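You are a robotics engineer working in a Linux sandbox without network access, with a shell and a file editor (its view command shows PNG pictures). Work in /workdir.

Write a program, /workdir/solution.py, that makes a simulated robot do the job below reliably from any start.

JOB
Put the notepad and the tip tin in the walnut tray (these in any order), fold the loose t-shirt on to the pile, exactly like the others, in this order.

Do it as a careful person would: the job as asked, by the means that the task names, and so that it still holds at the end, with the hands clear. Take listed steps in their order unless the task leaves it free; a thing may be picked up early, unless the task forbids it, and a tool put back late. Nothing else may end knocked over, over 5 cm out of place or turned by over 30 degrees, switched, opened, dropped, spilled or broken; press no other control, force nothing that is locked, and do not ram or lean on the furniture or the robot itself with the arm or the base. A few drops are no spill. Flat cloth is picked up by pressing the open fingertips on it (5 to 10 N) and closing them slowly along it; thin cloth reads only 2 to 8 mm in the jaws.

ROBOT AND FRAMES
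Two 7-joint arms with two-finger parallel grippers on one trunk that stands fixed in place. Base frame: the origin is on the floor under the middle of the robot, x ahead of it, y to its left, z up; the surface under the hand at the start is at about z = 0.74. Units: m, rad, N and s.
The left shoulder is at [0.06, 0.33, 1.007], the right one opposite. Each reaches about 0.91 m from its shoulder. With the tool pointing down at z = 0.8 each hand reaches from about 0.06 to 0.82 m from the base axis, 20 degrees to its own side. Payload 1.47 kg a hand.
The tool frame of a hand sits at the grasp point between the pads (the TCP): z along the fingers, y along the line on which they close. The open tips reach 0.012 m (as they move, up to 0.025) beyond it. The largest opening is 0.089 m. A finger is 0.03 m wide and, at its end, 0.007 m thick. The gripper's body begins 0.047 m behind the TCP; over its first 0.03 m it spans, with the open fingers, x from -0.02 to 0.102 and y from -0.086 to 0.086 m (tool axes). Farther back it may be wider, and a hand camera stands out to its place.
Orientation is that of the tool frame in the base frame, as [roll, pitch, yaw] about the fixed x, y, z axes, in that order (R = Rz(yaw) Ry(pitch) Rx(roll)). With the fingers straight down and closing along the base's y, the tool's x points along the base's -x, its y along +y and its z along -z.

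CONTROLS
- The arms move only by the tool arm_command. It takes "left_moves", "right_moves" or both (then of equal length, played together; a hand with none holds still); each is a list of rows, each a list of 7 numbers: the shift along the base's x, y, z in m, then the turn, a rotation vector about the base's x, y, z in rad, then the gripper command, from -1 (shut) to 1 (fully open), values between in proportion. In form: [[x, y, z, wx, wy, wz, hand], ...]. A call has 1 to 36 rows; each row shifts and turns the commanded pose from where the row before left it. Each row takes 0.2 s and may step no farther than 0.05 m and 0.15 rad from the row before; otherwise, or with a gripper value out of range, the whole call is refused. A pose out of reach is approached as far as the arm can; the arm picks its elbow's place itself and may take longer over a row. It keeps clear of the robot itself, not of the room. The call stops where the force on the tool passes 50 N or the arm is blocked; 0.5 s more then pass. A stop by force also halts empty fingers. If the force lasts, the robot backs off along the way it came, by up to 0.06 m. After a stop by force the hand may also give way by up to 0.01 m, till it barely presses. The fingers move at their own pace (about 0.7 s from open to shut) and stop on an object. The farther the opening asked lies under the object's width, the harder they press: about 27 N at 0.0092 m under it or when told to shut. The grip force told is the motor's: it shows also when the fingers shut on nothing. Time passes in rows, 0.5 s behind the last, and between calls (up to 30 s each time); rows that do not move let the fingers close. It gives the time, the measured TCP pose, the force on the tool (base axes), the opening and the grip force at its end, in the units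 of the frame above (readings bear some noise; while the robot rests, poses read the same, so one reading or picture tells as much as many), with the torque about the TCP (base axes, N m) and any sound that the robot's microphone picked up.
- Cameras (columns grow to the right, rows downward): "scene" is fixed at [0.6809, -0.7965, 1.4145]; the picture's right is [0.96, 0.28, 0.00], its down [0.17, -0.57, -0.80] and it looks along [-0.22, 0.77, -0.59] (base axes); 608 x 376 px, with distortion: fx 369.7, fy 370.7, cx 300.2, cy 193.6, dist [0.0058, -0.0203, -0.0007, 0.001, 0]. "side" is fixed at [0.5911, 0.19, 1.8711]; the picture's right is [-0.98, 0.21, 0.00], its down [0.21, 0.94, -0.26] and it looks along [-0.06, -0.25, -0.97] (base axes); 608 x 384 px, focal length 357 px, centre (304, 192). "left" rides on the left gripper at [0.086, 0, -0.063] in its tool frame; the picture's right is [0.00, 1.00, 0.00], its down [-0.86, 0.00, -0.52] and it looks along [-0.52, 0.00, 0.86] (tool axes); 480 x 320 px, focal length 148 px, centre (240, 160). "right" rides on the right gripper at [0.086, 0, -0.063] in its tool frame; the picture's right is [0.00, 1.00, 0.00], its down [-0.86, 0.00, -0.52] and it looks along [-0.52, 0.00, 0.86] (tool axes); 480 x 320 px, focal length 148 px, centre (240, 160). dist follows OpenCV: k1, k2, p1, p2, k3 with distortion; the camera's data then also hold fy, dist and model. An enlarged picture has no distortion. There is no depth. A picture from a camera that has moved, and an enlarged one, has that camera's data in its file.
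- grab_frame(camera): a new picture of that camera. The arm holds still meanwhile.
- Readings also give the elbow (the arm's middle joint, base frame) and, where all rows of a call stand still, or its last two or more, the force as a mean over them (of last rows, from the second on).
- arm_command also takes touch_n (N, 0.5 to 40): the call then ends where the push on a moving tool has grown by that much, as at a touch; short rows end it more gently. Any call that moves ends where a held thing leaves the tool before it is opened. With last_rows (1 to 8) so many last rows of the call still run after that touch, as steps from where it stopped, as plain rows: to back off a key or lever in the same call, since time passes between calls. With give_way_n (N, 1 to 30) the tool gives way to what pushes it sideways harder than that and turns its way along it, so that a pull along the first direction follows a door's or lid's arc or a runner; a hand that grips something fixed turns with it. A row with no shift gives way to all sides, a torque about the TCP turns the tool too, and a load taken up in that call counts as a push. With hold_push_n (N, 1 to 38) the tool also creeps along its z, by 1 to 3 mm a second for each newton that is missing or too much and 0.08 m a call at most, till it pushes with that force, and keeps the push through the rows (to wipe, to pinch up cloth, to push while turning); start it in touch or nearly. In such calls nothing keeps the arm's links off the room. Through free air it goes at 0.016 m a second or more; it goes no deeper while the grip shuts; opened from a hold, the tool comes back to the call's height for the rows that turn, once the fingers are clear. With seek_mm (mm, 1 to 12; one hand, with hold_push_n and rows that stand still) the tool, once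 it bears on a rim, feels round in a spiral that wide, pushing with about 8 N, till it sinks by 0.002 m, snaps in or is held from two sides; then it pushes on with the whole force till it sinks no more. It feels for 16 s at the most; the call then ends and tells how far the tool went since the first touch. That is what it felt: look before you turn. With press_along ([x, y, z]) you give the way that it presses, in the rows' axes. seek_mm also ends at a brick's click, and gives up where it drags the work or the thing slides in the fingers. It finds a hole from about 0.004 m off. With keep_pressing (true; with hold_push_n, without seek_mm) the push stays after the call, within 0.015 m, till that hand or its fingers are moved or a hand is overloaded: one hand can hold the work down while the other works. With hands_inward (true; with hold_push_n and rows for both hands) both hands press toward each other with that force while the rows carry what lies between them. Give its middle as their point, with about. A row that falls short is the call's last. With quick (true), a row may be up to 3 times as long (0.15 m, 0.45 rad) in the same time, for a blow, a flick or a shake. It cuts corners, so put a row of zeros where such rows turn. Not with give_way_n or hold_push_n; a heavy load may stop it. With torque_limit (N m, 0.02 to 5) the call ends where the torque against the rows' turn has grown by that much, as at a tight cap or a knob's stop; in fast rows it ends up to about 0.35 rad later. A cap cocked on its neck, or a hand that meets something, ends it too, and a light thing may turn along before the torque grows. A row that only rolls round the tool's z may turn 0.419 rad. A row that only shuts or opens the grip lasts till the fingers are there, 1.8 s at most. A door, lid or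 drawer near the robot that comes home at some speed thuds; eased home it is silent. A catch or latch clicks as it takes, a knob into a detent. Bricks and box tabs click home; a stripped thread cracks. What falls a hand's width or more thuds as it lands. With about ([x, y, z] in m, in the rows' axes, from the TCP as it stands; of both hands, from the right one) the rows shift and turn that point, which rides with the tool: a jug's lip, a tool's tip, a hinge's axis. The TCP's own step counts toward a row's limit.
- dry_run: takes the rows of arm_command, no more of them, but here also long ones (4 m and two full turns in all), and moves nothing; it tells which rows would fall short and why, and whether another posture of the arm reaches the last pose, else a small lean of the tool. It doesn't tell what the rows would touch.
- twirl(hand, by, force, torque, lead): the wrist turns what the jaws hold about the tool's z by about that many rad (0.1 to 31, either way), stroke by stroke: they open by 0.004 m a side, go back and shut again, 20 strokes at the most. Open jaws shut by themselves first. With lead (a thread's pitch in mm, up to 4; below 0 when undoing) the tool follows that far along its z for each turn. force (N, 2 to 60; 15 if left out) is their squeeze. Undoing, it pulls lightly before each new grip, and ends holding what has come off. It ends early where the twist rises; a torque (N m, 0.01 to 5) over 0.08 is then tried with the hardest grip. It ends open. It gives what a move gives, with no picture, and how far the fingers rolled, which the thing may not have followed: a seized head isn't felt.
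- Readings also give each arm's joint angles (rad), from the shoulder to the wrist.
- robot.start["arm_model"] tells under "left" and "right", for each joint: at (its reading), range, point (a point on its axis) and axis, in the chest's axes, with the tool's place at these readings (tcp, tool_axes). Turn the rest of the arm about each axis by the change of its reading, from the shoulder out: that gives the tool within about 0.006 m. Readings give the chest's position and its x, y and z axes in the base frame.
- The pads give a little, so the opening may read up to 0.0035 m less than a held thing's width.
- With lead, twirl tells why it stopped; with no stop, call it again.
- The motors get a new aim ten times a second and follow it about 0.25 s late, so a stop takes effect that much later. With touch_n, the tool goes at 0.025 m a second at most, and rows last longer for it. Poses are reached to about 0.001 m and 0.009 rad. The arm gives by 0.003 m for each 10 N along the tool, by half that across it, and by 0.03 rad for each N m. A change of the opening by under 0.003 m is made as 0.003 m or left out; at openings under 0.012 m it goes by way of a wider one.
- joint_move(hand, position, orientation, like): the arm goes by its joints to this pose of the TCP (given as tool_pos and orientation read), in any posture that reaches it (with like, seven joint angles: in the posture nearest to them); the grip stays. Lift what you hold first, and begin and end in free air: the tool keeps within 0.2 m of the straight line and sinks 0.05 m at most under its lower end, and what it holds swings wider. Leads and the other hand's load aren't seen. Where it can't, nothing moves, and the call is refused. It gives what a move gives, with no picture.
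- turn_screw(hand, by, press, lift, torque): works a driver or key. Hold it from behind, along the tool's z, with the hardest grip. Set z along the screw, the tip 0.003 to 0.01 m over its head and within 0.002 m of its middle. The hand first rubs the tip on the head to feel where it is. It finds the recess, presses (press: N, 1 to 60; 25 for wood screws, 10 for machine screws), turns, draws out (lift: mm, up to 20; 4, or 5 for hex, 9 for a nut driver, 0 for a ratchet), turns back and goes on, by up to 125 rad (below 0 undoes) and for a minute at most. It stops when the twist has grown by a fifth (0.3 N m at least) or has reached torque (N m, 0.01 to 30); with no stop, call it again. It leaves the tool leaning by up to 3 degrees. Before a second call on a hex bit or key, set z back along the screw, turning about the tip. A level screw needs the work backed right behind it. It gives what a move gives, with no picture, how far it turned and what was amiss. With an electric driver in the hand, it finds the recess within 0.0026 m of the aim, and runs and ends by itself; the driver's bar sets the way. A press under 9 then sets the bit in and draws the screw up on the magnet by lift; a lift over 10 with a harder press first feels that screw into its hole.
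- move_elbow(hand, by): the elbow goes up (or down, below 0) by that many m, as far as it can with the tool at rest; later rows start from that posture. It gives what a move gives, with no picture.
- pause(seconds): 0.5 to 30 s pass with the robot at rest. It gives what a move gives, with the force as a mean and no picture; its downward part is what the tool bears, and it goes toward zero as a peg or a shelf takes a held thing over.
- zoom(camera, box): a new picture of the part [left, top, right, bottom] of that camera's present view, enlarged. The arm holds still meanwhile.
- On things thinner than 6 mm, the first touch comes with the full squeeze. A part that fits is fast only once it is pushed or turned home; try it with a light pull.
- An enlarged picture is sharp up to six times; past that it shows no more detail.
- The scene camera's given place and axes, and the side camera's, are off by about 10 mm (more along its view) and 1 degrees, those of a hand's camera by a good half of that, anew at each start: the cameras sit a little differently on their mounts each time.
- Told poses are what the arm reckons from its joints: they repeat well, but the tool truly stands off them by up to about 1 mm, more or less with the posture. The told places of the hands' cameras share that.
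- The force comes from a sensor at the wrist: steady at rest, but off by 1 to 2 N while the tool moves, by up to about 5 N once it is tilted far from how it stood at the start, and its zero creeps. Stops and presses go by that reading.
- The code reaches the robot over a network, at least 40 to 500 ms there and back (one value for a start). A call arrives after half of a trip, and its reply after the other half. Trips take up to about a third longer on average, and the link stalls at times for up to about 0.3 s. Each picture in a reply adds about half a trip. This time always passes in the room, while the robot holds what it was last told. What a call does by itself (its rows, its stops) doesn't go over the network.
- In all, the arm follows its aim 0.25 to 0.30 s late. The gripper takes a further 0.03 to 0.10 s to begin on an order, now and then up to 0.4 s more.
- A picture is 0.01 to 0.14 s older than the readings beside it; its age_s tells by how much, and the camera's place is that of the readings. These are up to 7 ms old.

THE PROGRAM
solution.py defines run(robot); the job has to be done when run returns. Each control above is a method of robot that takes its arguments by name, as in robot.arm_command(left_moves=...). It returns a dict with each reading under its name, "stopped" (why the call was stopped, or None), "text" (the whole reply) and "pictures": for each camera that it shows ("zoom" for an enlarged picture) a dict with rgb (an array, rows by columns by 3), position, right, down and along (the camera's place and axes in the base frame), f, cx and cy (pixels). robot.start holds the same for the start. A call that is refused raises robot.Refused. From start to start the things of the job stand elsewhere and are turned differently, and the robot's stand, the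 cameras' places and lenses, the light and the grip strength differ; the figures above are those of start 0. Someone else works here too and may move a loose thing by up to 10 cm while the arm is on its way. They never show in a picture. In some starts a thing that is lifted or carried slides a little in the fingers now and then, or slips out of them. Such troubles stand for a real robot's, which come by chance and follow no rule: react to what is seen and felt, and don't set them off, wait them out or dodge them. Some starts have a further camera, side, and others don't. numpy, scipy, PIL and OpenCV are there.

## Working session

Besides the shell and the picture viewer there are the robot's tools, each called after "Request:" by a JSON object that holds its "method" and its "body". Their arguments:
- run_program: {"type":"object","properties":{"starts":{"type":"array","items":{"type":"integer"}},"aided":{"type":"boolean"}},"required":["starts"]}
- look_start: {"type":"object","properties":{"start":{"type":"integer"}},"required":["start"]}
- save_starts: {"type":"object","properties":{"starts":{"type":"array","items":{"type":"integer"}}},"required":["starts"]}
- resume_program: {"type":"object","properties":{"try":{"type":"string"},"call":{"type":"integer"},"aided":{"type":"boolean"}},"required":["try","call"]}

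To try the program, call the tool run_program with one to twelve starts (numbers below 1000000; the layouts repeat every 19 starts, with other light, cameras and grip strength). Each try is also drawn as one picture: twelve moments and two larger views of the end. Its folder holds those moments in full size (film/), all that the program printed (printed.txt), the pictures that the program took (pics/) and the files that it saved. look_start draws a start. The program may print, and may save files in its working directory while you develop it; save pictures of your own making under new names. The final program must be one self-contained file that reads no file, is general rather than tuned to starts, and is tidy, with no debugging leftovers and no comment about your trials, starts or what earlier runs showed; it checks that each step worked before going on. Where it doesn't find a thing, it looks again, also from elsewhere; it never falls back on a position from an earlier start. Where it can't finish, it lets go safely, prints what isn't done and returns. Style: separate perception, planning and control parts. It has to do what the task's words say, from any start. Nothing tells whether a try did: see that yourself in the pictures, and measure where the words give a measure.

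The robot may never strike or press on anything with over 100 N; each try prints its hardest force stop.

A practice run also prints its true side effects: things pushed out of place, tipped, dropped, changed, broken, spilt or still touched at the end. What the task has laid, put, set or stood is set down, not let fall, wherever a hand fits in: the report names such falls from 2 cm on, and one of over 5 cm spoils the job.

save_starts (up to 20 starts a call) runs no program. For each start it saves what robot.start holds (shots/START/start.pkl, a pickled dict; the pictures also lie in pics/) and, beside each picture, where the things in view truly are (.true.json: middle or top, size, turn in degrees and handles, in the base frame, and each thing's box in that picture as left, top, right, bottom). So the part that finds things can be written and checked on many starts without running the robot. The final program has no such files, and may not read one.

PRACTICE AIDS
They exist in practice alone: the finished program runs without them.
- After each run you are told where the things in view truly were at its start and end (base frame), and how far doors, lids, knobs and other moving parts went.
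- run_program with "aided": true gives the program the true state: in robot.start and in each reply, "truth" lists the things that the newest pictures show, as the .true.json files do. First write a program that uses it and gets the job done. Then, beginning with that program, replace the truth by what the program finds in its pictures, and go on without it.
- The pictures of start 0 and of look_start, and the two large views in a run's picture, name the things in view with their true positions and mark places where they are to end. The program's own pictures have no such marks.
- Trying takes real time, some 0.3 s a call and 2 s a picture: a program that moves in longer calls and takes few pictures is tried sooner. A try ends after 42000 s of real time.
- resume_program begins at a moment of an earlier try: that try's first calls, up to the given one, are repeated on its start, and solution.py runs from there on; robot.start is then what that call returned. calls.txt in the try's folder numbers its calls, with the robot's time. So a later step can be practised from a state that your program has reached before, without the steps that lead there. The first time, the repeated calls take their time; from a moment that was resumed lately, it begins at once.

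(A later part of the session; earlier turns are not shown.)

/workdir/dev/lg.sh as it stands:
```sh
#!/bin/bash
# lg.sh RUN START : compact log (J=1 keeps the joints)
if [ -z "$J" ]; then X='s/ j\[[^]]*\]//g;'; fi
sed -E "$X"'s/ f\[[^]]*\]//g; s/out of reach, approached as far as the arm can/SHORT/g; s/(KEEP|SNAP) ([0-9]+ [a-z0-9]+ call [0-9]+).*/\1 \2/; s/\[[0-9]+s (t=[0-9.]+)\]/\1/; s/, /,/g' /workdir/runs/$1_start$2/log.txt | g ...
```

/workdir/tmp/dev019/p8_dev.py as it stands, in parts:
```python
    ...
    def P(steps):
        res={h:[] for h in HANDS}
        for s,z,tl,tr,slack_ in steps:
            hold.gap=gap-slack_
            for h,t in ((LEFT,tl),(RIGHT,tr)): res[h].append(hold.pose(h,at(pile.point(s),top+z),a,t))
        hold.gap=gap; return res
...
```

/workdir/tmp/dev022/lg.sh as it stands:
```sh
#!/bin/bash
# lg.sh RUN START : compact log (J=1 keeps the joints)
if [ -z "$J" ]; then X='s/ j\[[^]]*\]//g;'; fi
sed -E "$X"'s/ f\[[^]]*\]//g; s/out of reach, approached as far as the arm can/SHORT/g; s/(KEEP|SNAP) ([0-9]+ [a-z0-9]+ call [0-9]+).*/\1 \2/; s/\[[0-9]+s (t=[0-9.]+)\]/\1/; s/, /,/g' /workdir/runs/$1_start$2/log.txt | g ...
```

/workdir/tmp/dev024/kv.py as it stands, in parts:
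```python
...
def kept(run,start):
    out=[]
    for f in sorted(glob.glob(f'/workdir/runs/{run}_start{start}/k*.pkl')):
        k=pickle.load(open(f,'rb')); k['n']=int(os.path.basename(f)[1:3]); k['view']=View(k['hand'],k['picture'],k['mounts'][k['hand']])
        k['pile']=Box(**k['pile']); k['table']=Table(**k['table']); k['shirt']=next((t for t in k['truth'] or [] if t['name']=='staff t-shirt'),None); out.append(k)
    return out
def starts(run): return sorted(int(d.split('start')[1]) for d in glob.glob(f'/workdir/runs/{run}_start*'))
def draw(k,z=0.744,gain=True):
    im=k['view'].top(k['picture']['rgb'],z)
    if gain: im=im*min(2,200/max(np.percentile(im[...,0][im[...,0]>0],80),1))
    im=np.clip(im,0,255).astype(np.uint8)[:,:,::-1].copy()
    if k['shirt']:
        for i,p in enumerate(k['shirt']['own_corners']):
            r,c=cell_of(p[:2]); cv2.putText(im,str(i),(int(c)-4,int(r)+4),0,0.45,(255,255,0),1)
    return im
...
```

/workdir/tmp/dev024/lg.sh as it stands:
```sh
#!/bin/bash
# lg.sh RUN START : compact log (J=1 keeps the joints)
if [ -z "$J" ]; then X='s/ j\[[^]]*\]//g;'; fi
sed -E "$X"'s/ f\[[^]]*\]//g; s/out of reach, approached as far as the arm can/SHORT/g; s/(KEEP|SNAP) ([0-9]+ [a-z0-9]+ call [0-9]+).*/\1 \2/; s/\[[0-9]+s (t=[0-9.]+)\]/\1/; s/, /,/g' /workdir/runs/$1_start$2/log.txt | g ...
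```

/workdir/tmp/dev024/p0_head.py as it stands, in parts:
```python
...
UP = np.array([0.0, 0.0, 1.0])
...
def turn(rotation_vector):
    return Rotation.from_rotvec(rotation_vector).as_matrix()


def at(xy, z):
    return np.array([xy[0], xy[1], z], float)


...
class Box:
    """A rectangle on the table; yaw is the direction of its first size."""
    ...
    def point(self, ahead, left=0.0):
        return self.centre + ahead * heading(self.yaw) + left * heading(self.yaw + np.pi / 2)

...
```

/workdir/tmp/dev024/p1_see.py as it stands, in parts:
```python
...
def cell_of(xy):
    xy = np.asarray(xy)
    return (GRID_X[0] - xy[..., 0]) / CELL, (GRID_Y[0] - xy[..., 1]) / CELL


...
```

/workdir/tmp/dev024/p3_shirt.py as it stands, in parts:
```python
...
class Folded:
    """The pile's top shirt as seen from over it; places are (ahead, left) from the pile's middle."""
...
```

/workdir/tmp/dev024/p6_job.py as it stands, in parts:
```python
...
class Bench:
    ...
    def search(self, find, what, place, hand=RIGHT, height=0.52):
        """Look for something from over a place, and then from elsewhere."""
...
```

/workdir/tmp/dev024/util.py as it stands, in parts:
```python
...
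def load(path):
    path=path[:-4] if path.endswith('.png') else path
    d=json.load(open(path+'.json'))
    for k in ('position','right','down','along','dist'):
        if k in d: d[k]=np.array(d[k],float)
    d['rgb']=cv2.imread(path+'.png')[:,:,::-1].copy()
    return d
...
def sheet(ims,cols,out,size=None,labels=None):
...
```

View /workdir/tmp/b.png

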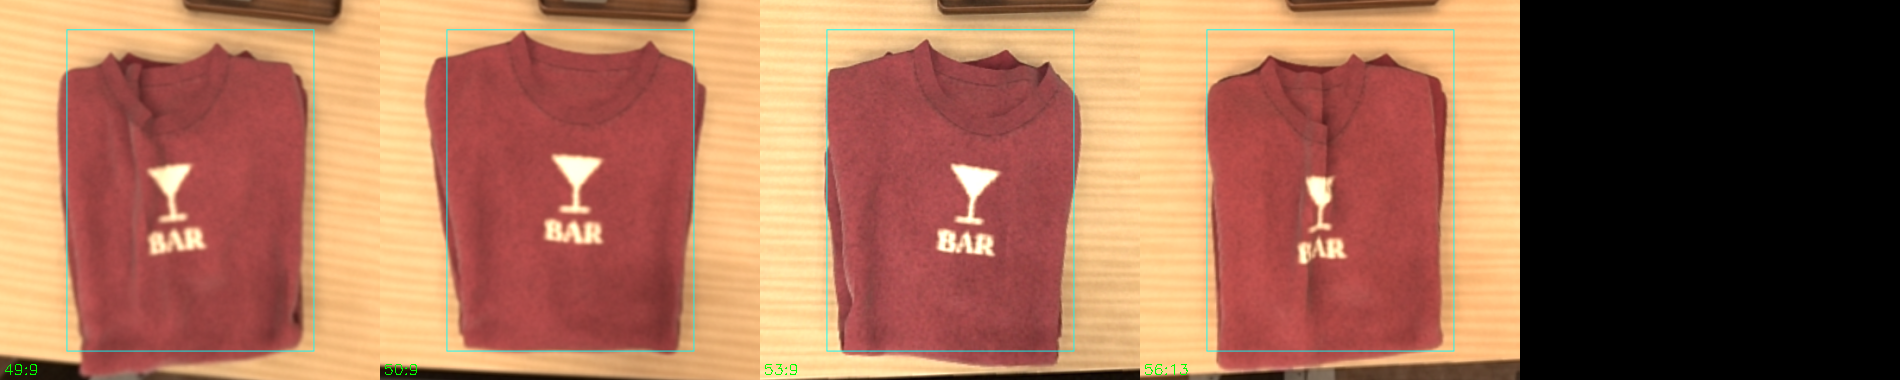

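View /workdir/tmp/a.png

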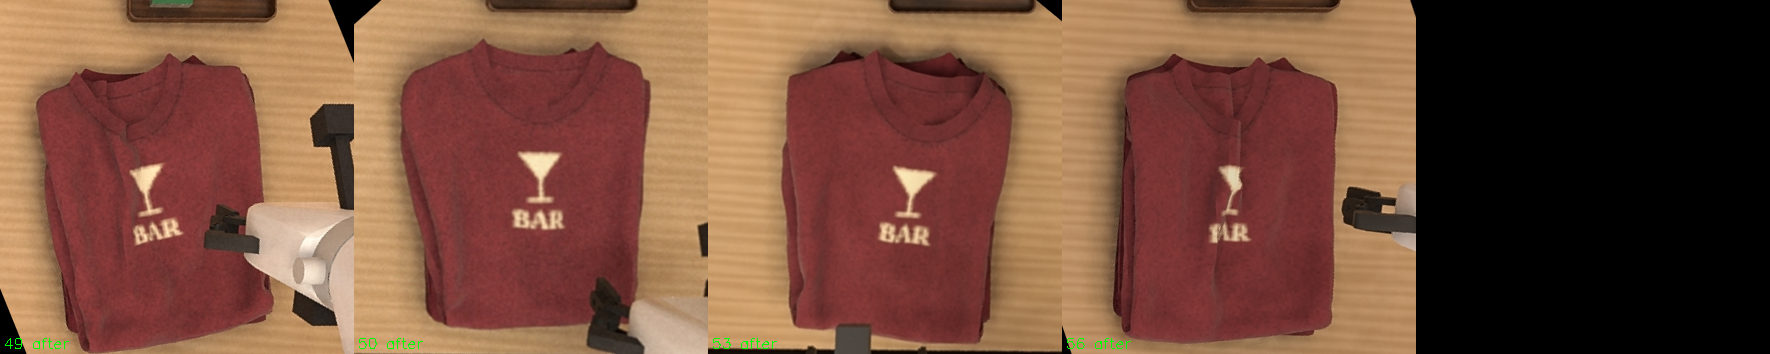

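```bash
cd /workdir; cat > tmp/hg.py <<'EOF'
import sys,glob,pickle,re
exec(open('/workdir/dev/kv.py').read().split("if __name__")[0])
np.set_printoptions(precision=3,suppress=True,linewidth=200)
run=sys.argv[1]; ims=[]; labs=[]
for s in sys.argv[2:] or starts(run):
    for f in sorted(glob.glob(f'/workdir/runs/{run}_start{s}/h[0-9]*.pkl')):
        k=pickle.load(open(f,'rb')); P=Box(**k['pile']); t=next((t for t in k['truth'] if t['name']=='staff t-shirt'),None)
        L=lambda q:(np.array(q)-at(P.centre,0.78))@turn(P.yaw*UP)
        if t: print(s,'own',L(t['own_corners']).round(3).tolist(),'neck',L(t['neck']).round(3))
        p=k['pic']; q=at(P.point(0.2),0.98)-np.array(p['position']); u,v=(np.array([q@p['right'],q@p['down']])/(q@p['along'])*p['f']+(p['cx'],p['cy'])).astype(int)
        im=np.pad(np.array(p['rgb']),((150,150),(150,150),(0,0)))[v:v+300,u:u+300,::-1]
        ims.append(im.copy()); labs.append(s if isinstance(s,str) else str(s))
sheet(ims,4,'/workdir/tmp/a.png',labels=labs,size=(480,480))
EOF
python3 tmp/hg.py 024; for s in 49 50 53 56; do dev/lg.sh 024 $s | grep -A22 '^    strip' | cut -c1-200; done
```

```text
49 own [[0.237, 0.064, 0.093], [0.25, -0.05, 0.06], [0.22, -0.001, 0.147], [0.267, -0.037, 0.148]] neck [0.236 0.05  0.066]
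50 own [[0.233, 0.109, 0.063], [0.235, -0.098, 0.057], [0.226, 0.003, 0.155], [0.248, -0.009, 0.104]] neck [ 0.261 -0.023  0.045]
53 own [[0.238, 0.088, 0.067], [0.245, -0.053, 0.062], [0.238, 0.003, 0.167], [0.271, -0.011, 0.111]] neck [ 0.272 -0.044  0.065]
56 own [[0.255, 0.046, 0.104], [0.239, -0.047, 0.056], [0.218, -0.016, 0.167], [0.254, -0.032, 0.153]] neck [0.295 0.013 0.083]
    strip Box(centre=([0.453,0.59 ]),size=(0.68,0.286),yaw=1.6349) 0.6790 [[0.134 0.131 0.134 0.127 0.126 0.123 0.127 0.126] [0.138 0.135 0.131 0.128 0.125 0.126 0.127 0.132]]
138 t=243.9  | [0.483,0.26,1.258] w0.0888 | [0.398,-0.277,1.157] w0.0888
    pile now Box(centre=([ 0.464,-0.277]),size=(0.372,0.286),yaw=0.1052) was Box(centre=([ 0.465,-0.277]),size=(0.372,0.286),yaw=0.1053)
    shift 0.0
    cross {'left': Stance(xy=([0.549,0.281]),yaw=0.0641,lean=-0.3),'right': Stance(xy=([0.399,0.271]),yaw=0.0641,lean=0.25)}
    dry ok
141 t=247.1  | [0.548,0.281,0.825] w0.0547 | [0.399,0.271,0.822] w0.0547
142 t=250.5  | [0.549,0.281,0.772] w0.0547 | [0.399,0.272,0.774] w0.0547
143 t=254.0  | [0.55,0.279,0.772] w0.0072 | [0.402,0.274,0.77] w0.0067
144 t=255.4  | [0.548,0.281,0.788] w0.0053 | [0.401,0.272,0.784] w0.0067
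145 t=257.2  | [0.549,0.281,0.804] w0.0545 | [0.401,0.272,0.784] w0.0067
146 t=259.1  | [0.549,0.281,0.773] w0.0545 | [0.401,0.272,0.784] w0.0067
147 t=262.4  | [0.549,0.28,0.772] w0.0084 | [0.401,0.272,0.784] w0.0065
148 t=263.3  | [0.546,0.281,0.787] w0.0077 | [0.401,0.272,0.784] w0.0065
149 t=266.3  | [0.572,0.196,1.193] w0.0077 | [0.438,0.111,1.192] w0.0065
150 t=267.4 touch | [0.576,0.199,1.192] w0.0077 | [0.434,0.11,1.193] w0.0065
    dry ok
    gap 0.1506 out [0.216 0.023 0.392] [ 0.726 -0.347 -0.594] [ 0.652  0.448 -0.612]
152 t=270.4  | [0.545,0.014,1.195] w0.0077 | [0.529,-0.145,1.195] w0.0055
153 t=273.2  | [0.673,-0.176,1.172] w0.0077 | [0.69,-0.334,1.172] w0.0053
154 t=275.8  | [0.673,-0.176,1.173] w0.0077 | [0.69,-0.333,1.172] w0.0053
    HANG 8 call 155 {'name': 'staff t-shirt','centre': [0.71,-0.244,1.014],'corners': [[0.778,-0.142,0.863],[0.663,-0.13,1.164],[0.694,-0.368,1.14],[0.758,-0.351,0.93]],'top_z': 1.187,'own_corners': [
156 t=279.4  | [0.291,-0.22,0.825] w0.0077 | [0.307,-0.37,0.826] w0.0048
    strip Box(centre=([0.462,0.607]),size=(0.68,0.286),yaw=1.6569) 0.6836 [[0.135 0.13  0.129 0.126 0.123 0.122 0.124 0.131] [0.135 0.13  0.129 0.126 0.125 0.122 0.123 0.127]]
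138 t=229.4  | [0.482,0.286,1.257] w0.0887 | [0.353,-0.241,1.158] w0.0885
    pile now Box(centre=([ 0.42 ,-0.241]),size=(0.372,0.286),yaw=0.0504) was Box(centre=([ 0.42 ,-0.241]),size=(0.372,0.286),yaw=0.0516)
    shift 0.0
    cross {'left': Stance(xy=([0.575,0.297]),yaw=0.0861,lean=-0.3),'right': Stance(xy=([0.406,0.283]),yaw=0.0861,lean=0.25)}
    dry ok
141 t=232.2  | [0.575,0.298,0.825] w0.0548 | [0.406,0.283,0.823] w0.0545
142 t=235.7  | [0.575,0.297,0.772] w0.0548 | [0.405,0.284,0.773] w0.0545
143 t=240.0  | [0.575,0.298,0.772] w0.0085 | [0.408,0.286,0.772] w0.0080
144 t=240.8  | [0.573,0.297,0.787] w0.0080 | [0.406,0.283,0.784] w0.0067
145 t=244.3  | [0.578,0.216,1.193] w0.0075 | [0.432,0.12,1.193] w0.0067
146 t=245.5 touch | [0.584,0.22,1.192] w0.0073 | [0.428,0.118,1.193] w0.0067
    dry ok
    gap 0.1741 out [0.221 0.011 0.396] [ 0.558 -0.344 -0.755] [ 0.53   0.354 -0.771]
148 t=248.3  | [0.527,0.046,1.197] w0.0067 | [0.501,-0.131,1.195] w0.0065
149 t=251.7  | [0.636,-0.141,1.176] w0.0067 | [0.646,-0.32,1.177] w0.0065
150 t=254.3  | [0.637,-0.141,1.176] w0.0067 | [0.646,-0.32,1.176] w0.0065
    HANG 8 call 151 {'name': 'staff t-shirt','centre': [0.663,-0.228,1.001],'corners': [[0.724,-0.361,0.849],[0.725,-0.095,0.847],[0.621,-0.082,0.86],[0.623,-0.36,0.859]],'top_z': 1.175,'own_corners':
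152 t=257.6  | [0.249,-0.163,0.826] w0.0067 | [0.259,-0.336,0.826] w0.0065
153 t=260.6  | [0.249,-0.149,0.922] w0.0395 | [0.259,-0.349,0.923] w0.0405
154 t=261.9  | [0.248,-0.149,0.972] w0.0887 | [0.259,-0.35,0.974] w0.0885
155 t=265.6  | [0.482,0.286,1.258] w0.0887 | [0.259,-0.35,0.973] w0.0885
156 t=268.4  | [0.482,0.286,1.258] w0.0887 | [0.481,-0.36,1.15] w0.0885
    strip Box(centre=([0.466,0.643]),size=(0.68,0.286),yaw=1.6267) 0.6846 [[0.132 0.131 0.129 0.126 0.124 0.121 0.123 0.128] [0.135 0.131 0.128 0.128 0.125 0.121 0.122 0.124]]
151 t=243.2  | [0.482,0.323,1.258] w0.0887 | [0.353,-0.202,1.156] w0.0887
    pile now Box(centre=([ 0.42,-0.2 ]),size=(0.372,0.286),yaw=-0.0224) was Box(centre=([ 0.42,-0.2 ]),size=(0.372,0.286),yaw=-0.0277)
    shift 0.0
    cross {'left': Stance(xy=([0.559,0.328]),yaw=0.0559,lean=-0.3),'right': Stance(xy=([0.409,0.32 ]),yaw=0.0559,lean=0.25)}
    dry ok
154 t=245.6  | [0.558,0.328,0.823] w0.0545 | [0.409,0.319,0.822] w0.0548
155 t=248.9  | [0.56,0.328,0.774] w0.0548 | [0.409,0.321,0.776] w0.0548
156 t=256.9  | [0.56,0.328,0.772] w0.0088 | [0.413,0.324,0.771] w0.0047
157 t=257.8  | [0.558,0.328,0.786] w0.0075 | [0.412,0.322,0.784] w0.0045
158 t=260.4  | [0.558,0.328,0.786] w0.0075 | [0.41,0.32,0.803] w0.0548
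159 t=262.2  | [0.558,0.328,0.786] w0.0075 | [0.409,0.32,0.773] w0.0548
160 t=265.5  | [0.558,0.328,0.786] w0.0075 | [0.412,0.322,0.772] w0.0075
161 t=266.5  | [0.558,0.328,0.786] w0.0075 | [0.411,0.32,0.785] w0.0073
162 t=269.4  | [0.571,0.242,1.194] w0.0073 | [0.44,0.16,1.193] w0.0073
163 t=271.0 touch | [0.575,0.244,1.193] w0.0073 | [0.436,0.156,1.194] w0.0073
    dry ok
    gap 0.1521 out [ 0.221 -0.006  0.396] [ 0.529 -0.388 -0.755] [ 0.556  0.311 -0.771]
165 t=273.6  | [0.533,0.067,1.195] w0.0067 | [0.498,-0.084,1.196] w0.0073
166 t=276.3  | [0.643,-0.128,1.176] w0.0067 | [0.639,-0.286,1.175] w0.0073
167 t=278.9  | [0.643,-0.128,1.176] w0.0067 | [0.639,-0.285,1.175] w0.0073
    HANG 8 call 168 {'name': 'staff t-shirt','centre': [0.663,-0.205,1.011],'corners': [[0.728,-0.102,0.846],[0.63,-0.078,0.855],[0.618,-0.305,0.891],[0.692,-0.334,0.871]],'top_z': 1.186,'own_corners'
169 t=284.0  | [0.255,-0.118,0.826] w0.0065 | [0.251,-0.272,0.825] w0.0073
    strip Box(centre=([0.474,0.618]),size=(0.68,0.286),yaw=1.6386) 0.6886 [[0.14  0.136 0.135 0.132 0.13  0.131 0.131 0.132] [0.14  0.136 0.135 0.131 0.13  0.13  0.133 0.138]]
181 t=375.5  | [0.51,0.289,1.257] w0.0889 | [0.444,-0.237,1.158] w0.0889
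    pile now Box(centre=([ 0.512,-0.237]),size=(0.372,0.286),yaw=-0.0444) was Box(centre=([ 0.512,-0.237]),size=(0.372,0.286),yaw=-0.0431)
    shift 0.0
    cross {'left': Stance(xy=([0.57,0.3 ]),yaw=0.0678,lean=-0.3),'right': Stance(xy=([0.42,0.29]),yaw=0.0678,lean=0.25)}
    dry ok
184 t=378.4  | [0.57,0.299,0.825] w0.0547 | [0.42,0.291,0.828] w0.0547
185 t=381.4  | [0.569,0.3,0.773] w0.0547 | [0.421,0.288,0.77] w0.0547
186 t=384.6  | [0.569,0.3,0.772] w0.0053 | [0.421,0.29,0.772] w0.0080
187 t=386.5  | [0.568,0.3,0.787] w0.0049 | [0.421,0.288,0.784] w0.0068
188 t=388.6  | [0.57,0.3,0.804] w0.0547 | [0.421,0.288,0.785] w0.0068
189 t=390.8  | [0.569,0.3,0.773] w0.0547 | [0.421,0.288,0.785] w0.0068
190 t=394.6  | [0.57,0.299,0.772] w0.0080 | [0.421,0.288,0.785] w0.0068
191 t=395.7  | [0.567,0.3,0.787] w0.0076 | [0.421,0.288,0.785] w0.0068
192 t=398.9  | [0.572,0.215,1.193] w0.0076 | [0.438,0.13,1.194] w0.0068
193 t=400.3 touch | [0.575,0.217,1.192] w0.0076 | [0.435,0.128,1.194] w0.0068
    dry ok
    gap 0.1491 out [ 0.214 -0.009  0.388] [ 0.786 -0.426 -0.447] [ 0.829  0.311 -0.464]
195 t=403.5  | [0.578,0.035,1.195] w0.0076 | [0.539,-0.119,1.194] w0.0065
196 t=406.9  | [0.729,-0.169,1.168] w0.0076 | [0.722,-0.324,1.167] w0.0065
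197 t=409.7  | [0.729,-0.168,1.168] w0.0076 | [0.722,-0.323,1.167] w0.0065
    HANG 12 call 198 {'name': 'staff t-shirt','centre': [0.76,-0.241,1.021],'corners': [[0.805,-0.348,0.881],[0.813,-0.139,0.875],[0.728,-0.116,1.154],[0.729,-0.371,1.146]],'top_z': 1.185,'own_corners
199 t=413.7  | [0.348,-0.155,0.826] w0.0076 | [0.342,-0.304,0.825] w0.0061
```

View /workdir/tmp/a.png

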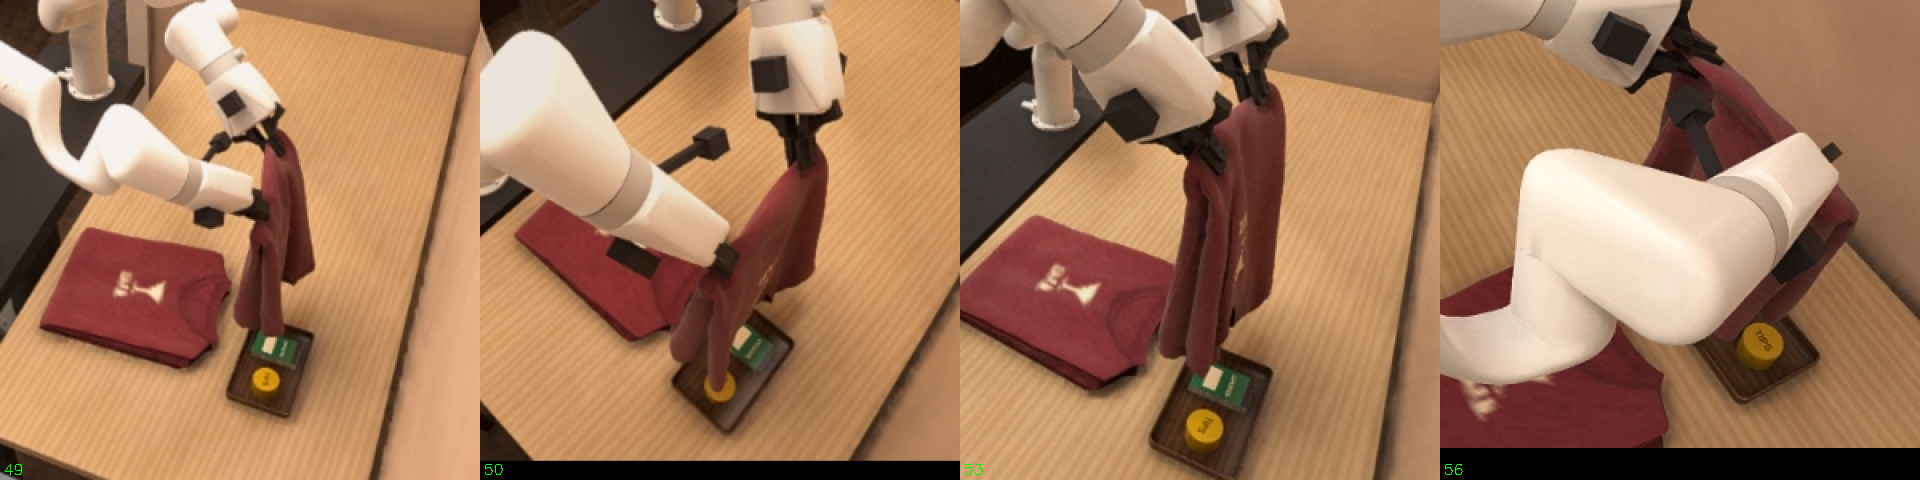

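```bash
cd /workdir; cat > tmp/cp2.py <<'EOF'
import re,sys,glob
exec(open('/workdir/dev/kv.py').read().split("if __name__")[0])
for run in sys.argv[1:]:
  for s in starts(run):
    L=open(f'/workdir/runs/{run}_start{s}/log.txt').read().split('\n'); K={k['n']:k for k in kept(run,s) if k['tag']=='after'}
    for i,l in enumerate(L):
        if l.startswith('    cross {'):
            j=next((j for j in range(i,len(L)) if L[j].startswith('    gap') or 'MISHAP' in L[j]),len(L)-1)
            rows=[x for x in L[i:j] if re.match(r'\d+ \[',x)]
            W=[[float(w) for w in re.findall(r'\] w([\d.]+)',x)] for x in rows]; T=[float(re.search(r't=([\d.]+)',x)[1]) for x in rows]
            Z=[[eval(p)[2] for p in re.findall(r'\| (\[[^\]]*\])',x)] for x in rows]
            seq=[[f"{W[n][h]*1e3:.1f}>{W[n+1][h]*1e3:.1f}({T[n]-T[n-1]:.0f}s z{Z[n-1][h]*1e3-740:.0f}>{Z[n][h]*1e3-740:.0f})" for n in range(1,len(W)-1) if W[n-1][h]>0.03 and W[n][h]<0.03] for h in (0,1)]
            n=next((int(x.split()[1]) for x in L[j:j+30] if re.match(r'    KEEP \d+ after ',x)),None)
            r=''
            if n in K and 'MISHAP' not in L[j]:
                f=Folded(K[n]['view'],K[n]['pile'],0.792); r=f"turn {f.turned:5.2f} logo {f.logo.round(3)} pl {f.pleat*1e3:3.0f} w {f.high[1]-f.low[1]:.3f}"
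            print(run,s,n,'lean',re.findall(r'lean=([-\d.]+)',l),'L',' '.join(seq[0]),'| R',' '.join(seq[1]),'|',r or L[j][:50])
EOF
python3 tmp/cp2.py 022 024
```

```text
Traceback (most recent call last):
  File "/workdir/tmp/cp2.py", line 10, in <module>
    W=[[float(w) for w in re.findall(r'\] w([\d.]+)',x)] for x in rows]; T=[float(re.search(r't=([\d.]+)',x)[1]) for x in rows]
                                                                                  ~~~~~~~~~~~~~~~~~~~~~~~~~~^^^
TypeError: 'NoneType' object is not subscriptable
```

```bash
cd /workdir; sed -i "s/if re.match(r'\\\\d+ \\\\\[',x)\]/if re.match(r'\\\\d+ \\\\[',x) and 't=None' not in x]/" tmp/cp2.py; python3 tmp/cp2.py 022 024
```

```text
022 21 8 lean ['0.0', '0.25'] L 8.5>7.5(4s z30>30) | R 4.8>4.4(4s z33>31) 7.5>7.2(3s z34>32) | turn -0.15 logo [-0.044 -0.015] pl  36 w 0.311
022 21 18 lean ['0.0', '0.25'] L 8.1>6.0(3s z28>29) | R 6.8>6.8(3s z29>32) | turn -0.08 logo [-0.022 -0.001] pl  32 w 0.315
022 22 8 lean ['0.0', '0.25'] L 4.8>4.4(4s z28>29) 8.0>7.6(3s z31>29) | R 7.2>6.8(4s z33>32) | turn -0.04 logo [-0.036  0.011] pl  35 w 0.303
022 24 18 lean ['0.0', '0.25'] L 5.3>5.3(8s z30>29) 7.6>7.6(3s z31>30) | R 7.6>7.1(8s z34>32) | turn  0.15 logo [-0.043  0.018] pl  18 w 0.320
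022 26 8 lean ['0.0', '0.3'] L 6.7>6.4(8s z29>31) | R 7.5>6.7(8s z29>31) | turn -0.02 logo [-0.022 -0.007] pl  14 w 0.312
022 26 19 lean ['0.0', '0.3999'] L 8.7>7.5(8s z30>31) | R 8.4>7.5(8s z34>32) | turn -0.03 logo [-0.025  0.004] pl  61 w 0.314
022 27 15 lean ['0.0', '0.4999'] L 8.4>7.2(8s z30>30) | R 6.0>4.8(8s z33>32) 7.6>7.2(8s z37>32) | turn -0.10 logo [-0.03  -0.003] pl  13 w 0.308
022 29 8 lean ['0.0', '0.25'] L 7.2>6.8(8s z30>29) | R 6.4>4.4(8s z32>30) 7.6>7.2(8s z33>30) | turn -0.12 logo [-0.035 -0.002] pl  14 w 0.327
022 29 18 lean ['0.0', '0.25'] L 7.2>6.8(8s z30>30) | R 6.4>6.4(8s z31>28) | turn  0.05 logo [-0.029  0.001] pl  13 w 0.322
022 32 8 lean ['0.0', '0.25'] L 6.8>6.5(8s z28>31) | R 6.8>6.1(8s z30>32) | turn -0.02 logo [-0.018 -0.003] pl  12 w 0.304
022 33 9 lean ['0.0', '0.3999'] L 7.6>7.6(8s z28>29) | R 7.6>7.1(8s z31>33) | turn -0.02 logo [-0.012  0.004] pl  10 w 0.312
022 35 8 lean ['0.0', '0.25'] L 6.8>5.9(8s z30>29) | R 4.9>4.3(8s z33>31) 7.2>6.8(3s z33>31) | turn -0.13 logo [-0.027 -0.011] pl  11 w 0.312
022 35 18 lean ['0.0', '0.25'] L 8.5>7.6(8s z30>30) | R 7.2>6.8(8s z32>31) | turn  0.01 logo [-0.02   0.007] pl  13 w 0.315
024 41 None lean ['-0.3', '0.25'] L 4.3>4.0(9s z34>30) 4.0>4.0(5s z34>30) 4.3>4.0(5s z33>30) 4.9>4.9(9s z34>30) | R 3.6>3.6(9s z33>30) 4.9>4.3(5s z33>30) 4.3>4.3(5s z34>30) 8.8>7.9(9s z33>32) |     MISHAP the cloth could not be pinched
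024 47 None lean ['-0.3', '0.25'] L 7.1>7.1(4s z33>32) | R 8.5>7.1(4s z32>32) |     MISHAP a hand does not get along its way
024 49 9 lean ['-0.3', '0.25'] L 7.2>5.3(4s z32>32) 8.4>7.7(3s z33>32) | R 6.7>6.7(4s z34>30) | turn  0.09 logo [-0.026  0.02 ] pl  28 w 0.290
024 50 9 lean ['-0.3', '0.25'] L 8.5>8.0(4s z32>32) | R 8.0>6.7(4s z33>32) | turn -0.04 logo [-0.013 -0.006] pl  11 w 0.323
024 53 9 lean ['-0.3', '0.25'] L 8.8>7.5(8s z34>32) | R 4.7>4.5(8s z36>31) 7.5>7.3(3s z33>32) | turn -0.15 logo [-0.026 -0.022] pl  15 w 0.297
024 56 13 lean ['-0.3', '0.25'] L 5.3>4.9(3s z33>32) 8.0>7.6(4s z33>32) | R 8.0>6.8(3s z30>32) | turn  0.00 logo [-0.038  0.012] pl  50 w 0.280
```

```bash
cd /workdir; cat > tmp/ln.py <<'EOF'
exec(open('/workdir/dev/kv.py').read().split("if __name__")[0])
import re
ims=[];labs=[]
for run in sys.argv[1].split(','):
  for s in sys.argv[2:] or starts(run):
    log=open(f'/workdir/runs/{run}_start{s}/log.txt').read().split('\n')
    for k in kept(run,s):
        if k['tag']!='line' or (os.environ.get('F') and k['n']>3): continue
        i=next(i for i,l in enumerate(log) if f"KEEP {k['n']} line" in l)
        l=next((l for l in log[i:] if re.match(r'\d+ \[',l) and float(re.findall(r'\] w([\d.]+)',l)[1])<0.02),None)
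        if not l: continue
        p=np.array(eval(re.findall(r'\| (\[[^\]]*\])',l)[1]))[:2]
        d=next((l.split()[1] for l in log[i:] if l.startswith('    diagonal')),'')
        im=draw(k,0.75); r,c=cell_of(p); cv2.circle(im,(int(c),int(r)),4,(0,255,0),-1)
        r,c=map(int,cell_of([max(k['table'].near,0.25)+0.2,p[1]+0.12])); im=np.pad(im,((100,100),(100,100),(0,0)))[r+10:r+190,c-20:c+220]
        ims.append(im.copy()); labs.append(f"{s}:{k['n']} {d[:5]}")
sheet(ims,6,'/workdir/tmp/a.png',size=(320,240),labels=labs)
EOF
F=1 python3 tmp/ln.py 022,024
```

```text
(no output)
```

View /workdir/tmp/a.png

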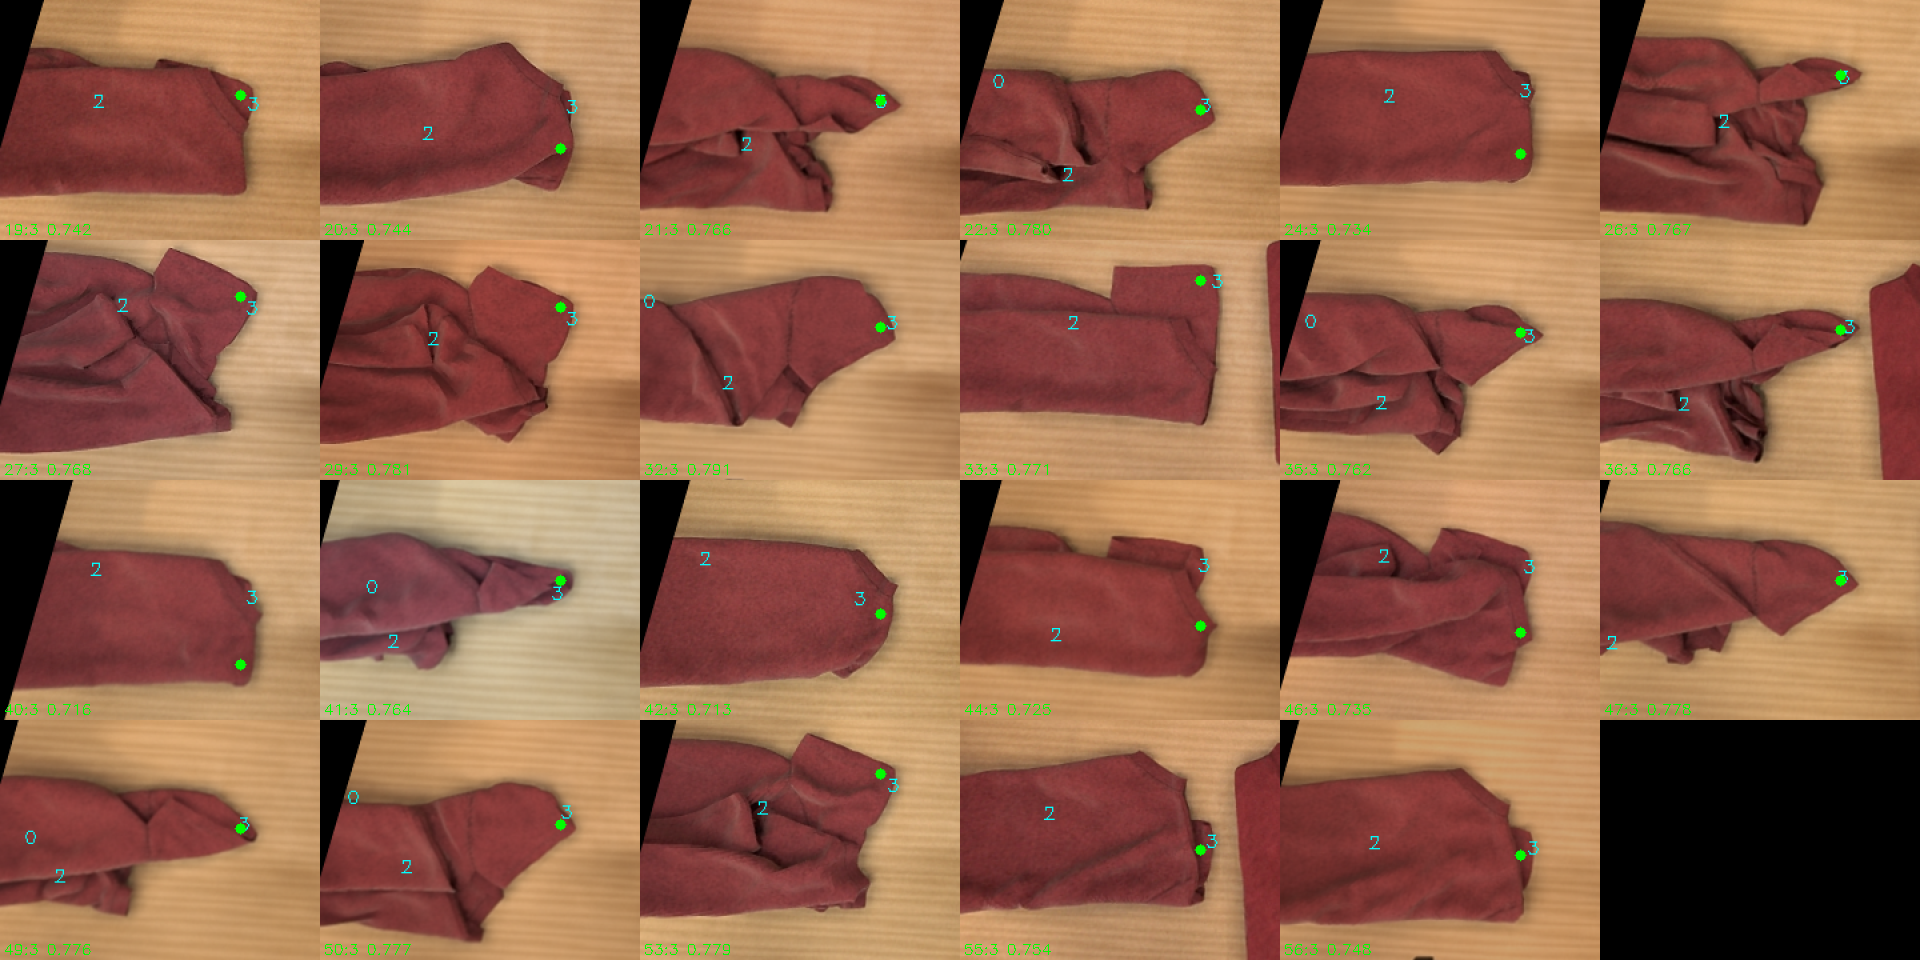

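```bash
cd /workdir; sed -i "s/(os.environ.get('F') and k\['n'\]>3)/(os.environ.get('F')=='1' and k['n']>3) or (os.environ.get('F')=='2' and k['n']<=3)/" tmp/ln.py; F=2 python3 tmp/ln.py 022,024; for s in 19 20 21 22 24 26 27 29 32 33 35 36; do echo $s $(grep -E '^    tip|KEEP [0-9]+ (line|diag)' runs/022_start$s/log.txt | sed -E 's/.*yaw=([-0-9.]+).*/yaw \1/; s/ *KEEP ([0-9]+) ([a-z]+).*/\2\1/'); done
```

```text
19 yaw 0.0 yaw 0.0 yaw 1.3721 line3 diag4 diag5 diag6
20 yaw 0.0 yaw 0.0 yaw 1.2734 line3 diag4 diag5
21 yaw 0.0 yaw 0.0 yaw 0.9730 line3 diag4 yaw -0.6602 line13 diag14
22 yaw 0.0 yaw 0.0 yaw 1.0929 line3 diag4 yaw -0.8388 line13 diag14
24 yaw 0.0 yaw 0.0 yaw 0.6793 line3 diag4 diag5 yaw -1.2901 line13 diag14
26 yaw 0.0 yaw 0.0 yaw 1.1417 line3 diag4 yaw -1.1435 line13 diag14 diag15
27 yaw 0.0 yaw 0.0 yaw 1.2268 line3 diag4 yaw -0.3616 yaw -1.7084 line10 diag11
29 yaw 0.0 yaw 0.0 yaw 1.1208 line3 diag4 yaw -0.8867 line13 diag14
32 yaw 0.0 yaw 0.0 yaw 0.6363 line3 diag4 yaw -0.2204 line13 diag14 diag15 diag16 yaw -1.1519 yaw -1.9273 line19 diag20 diag21 diag22
33 yaw 0.0 yaw 0.0 yaw 1.1824 line3 diag4 yaw -1.0519 line14 diag15 yaw 0.4723 yaw -1.1157 line18 diag19
35 yaw 0.0 yaw -0.0138 yaw 1.0766 line3 diag4 yaw -1.0895 line13 diag14
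36 yaw 0.0 yaw 0.0 yaw 0.8713 line3 diag4 yaw -0.9230 yaw -0.9674 line7 diag8 yaw 1.1059 line10 diag11 yaw 1.3734 yaw -1.4759 line14 diag15
```

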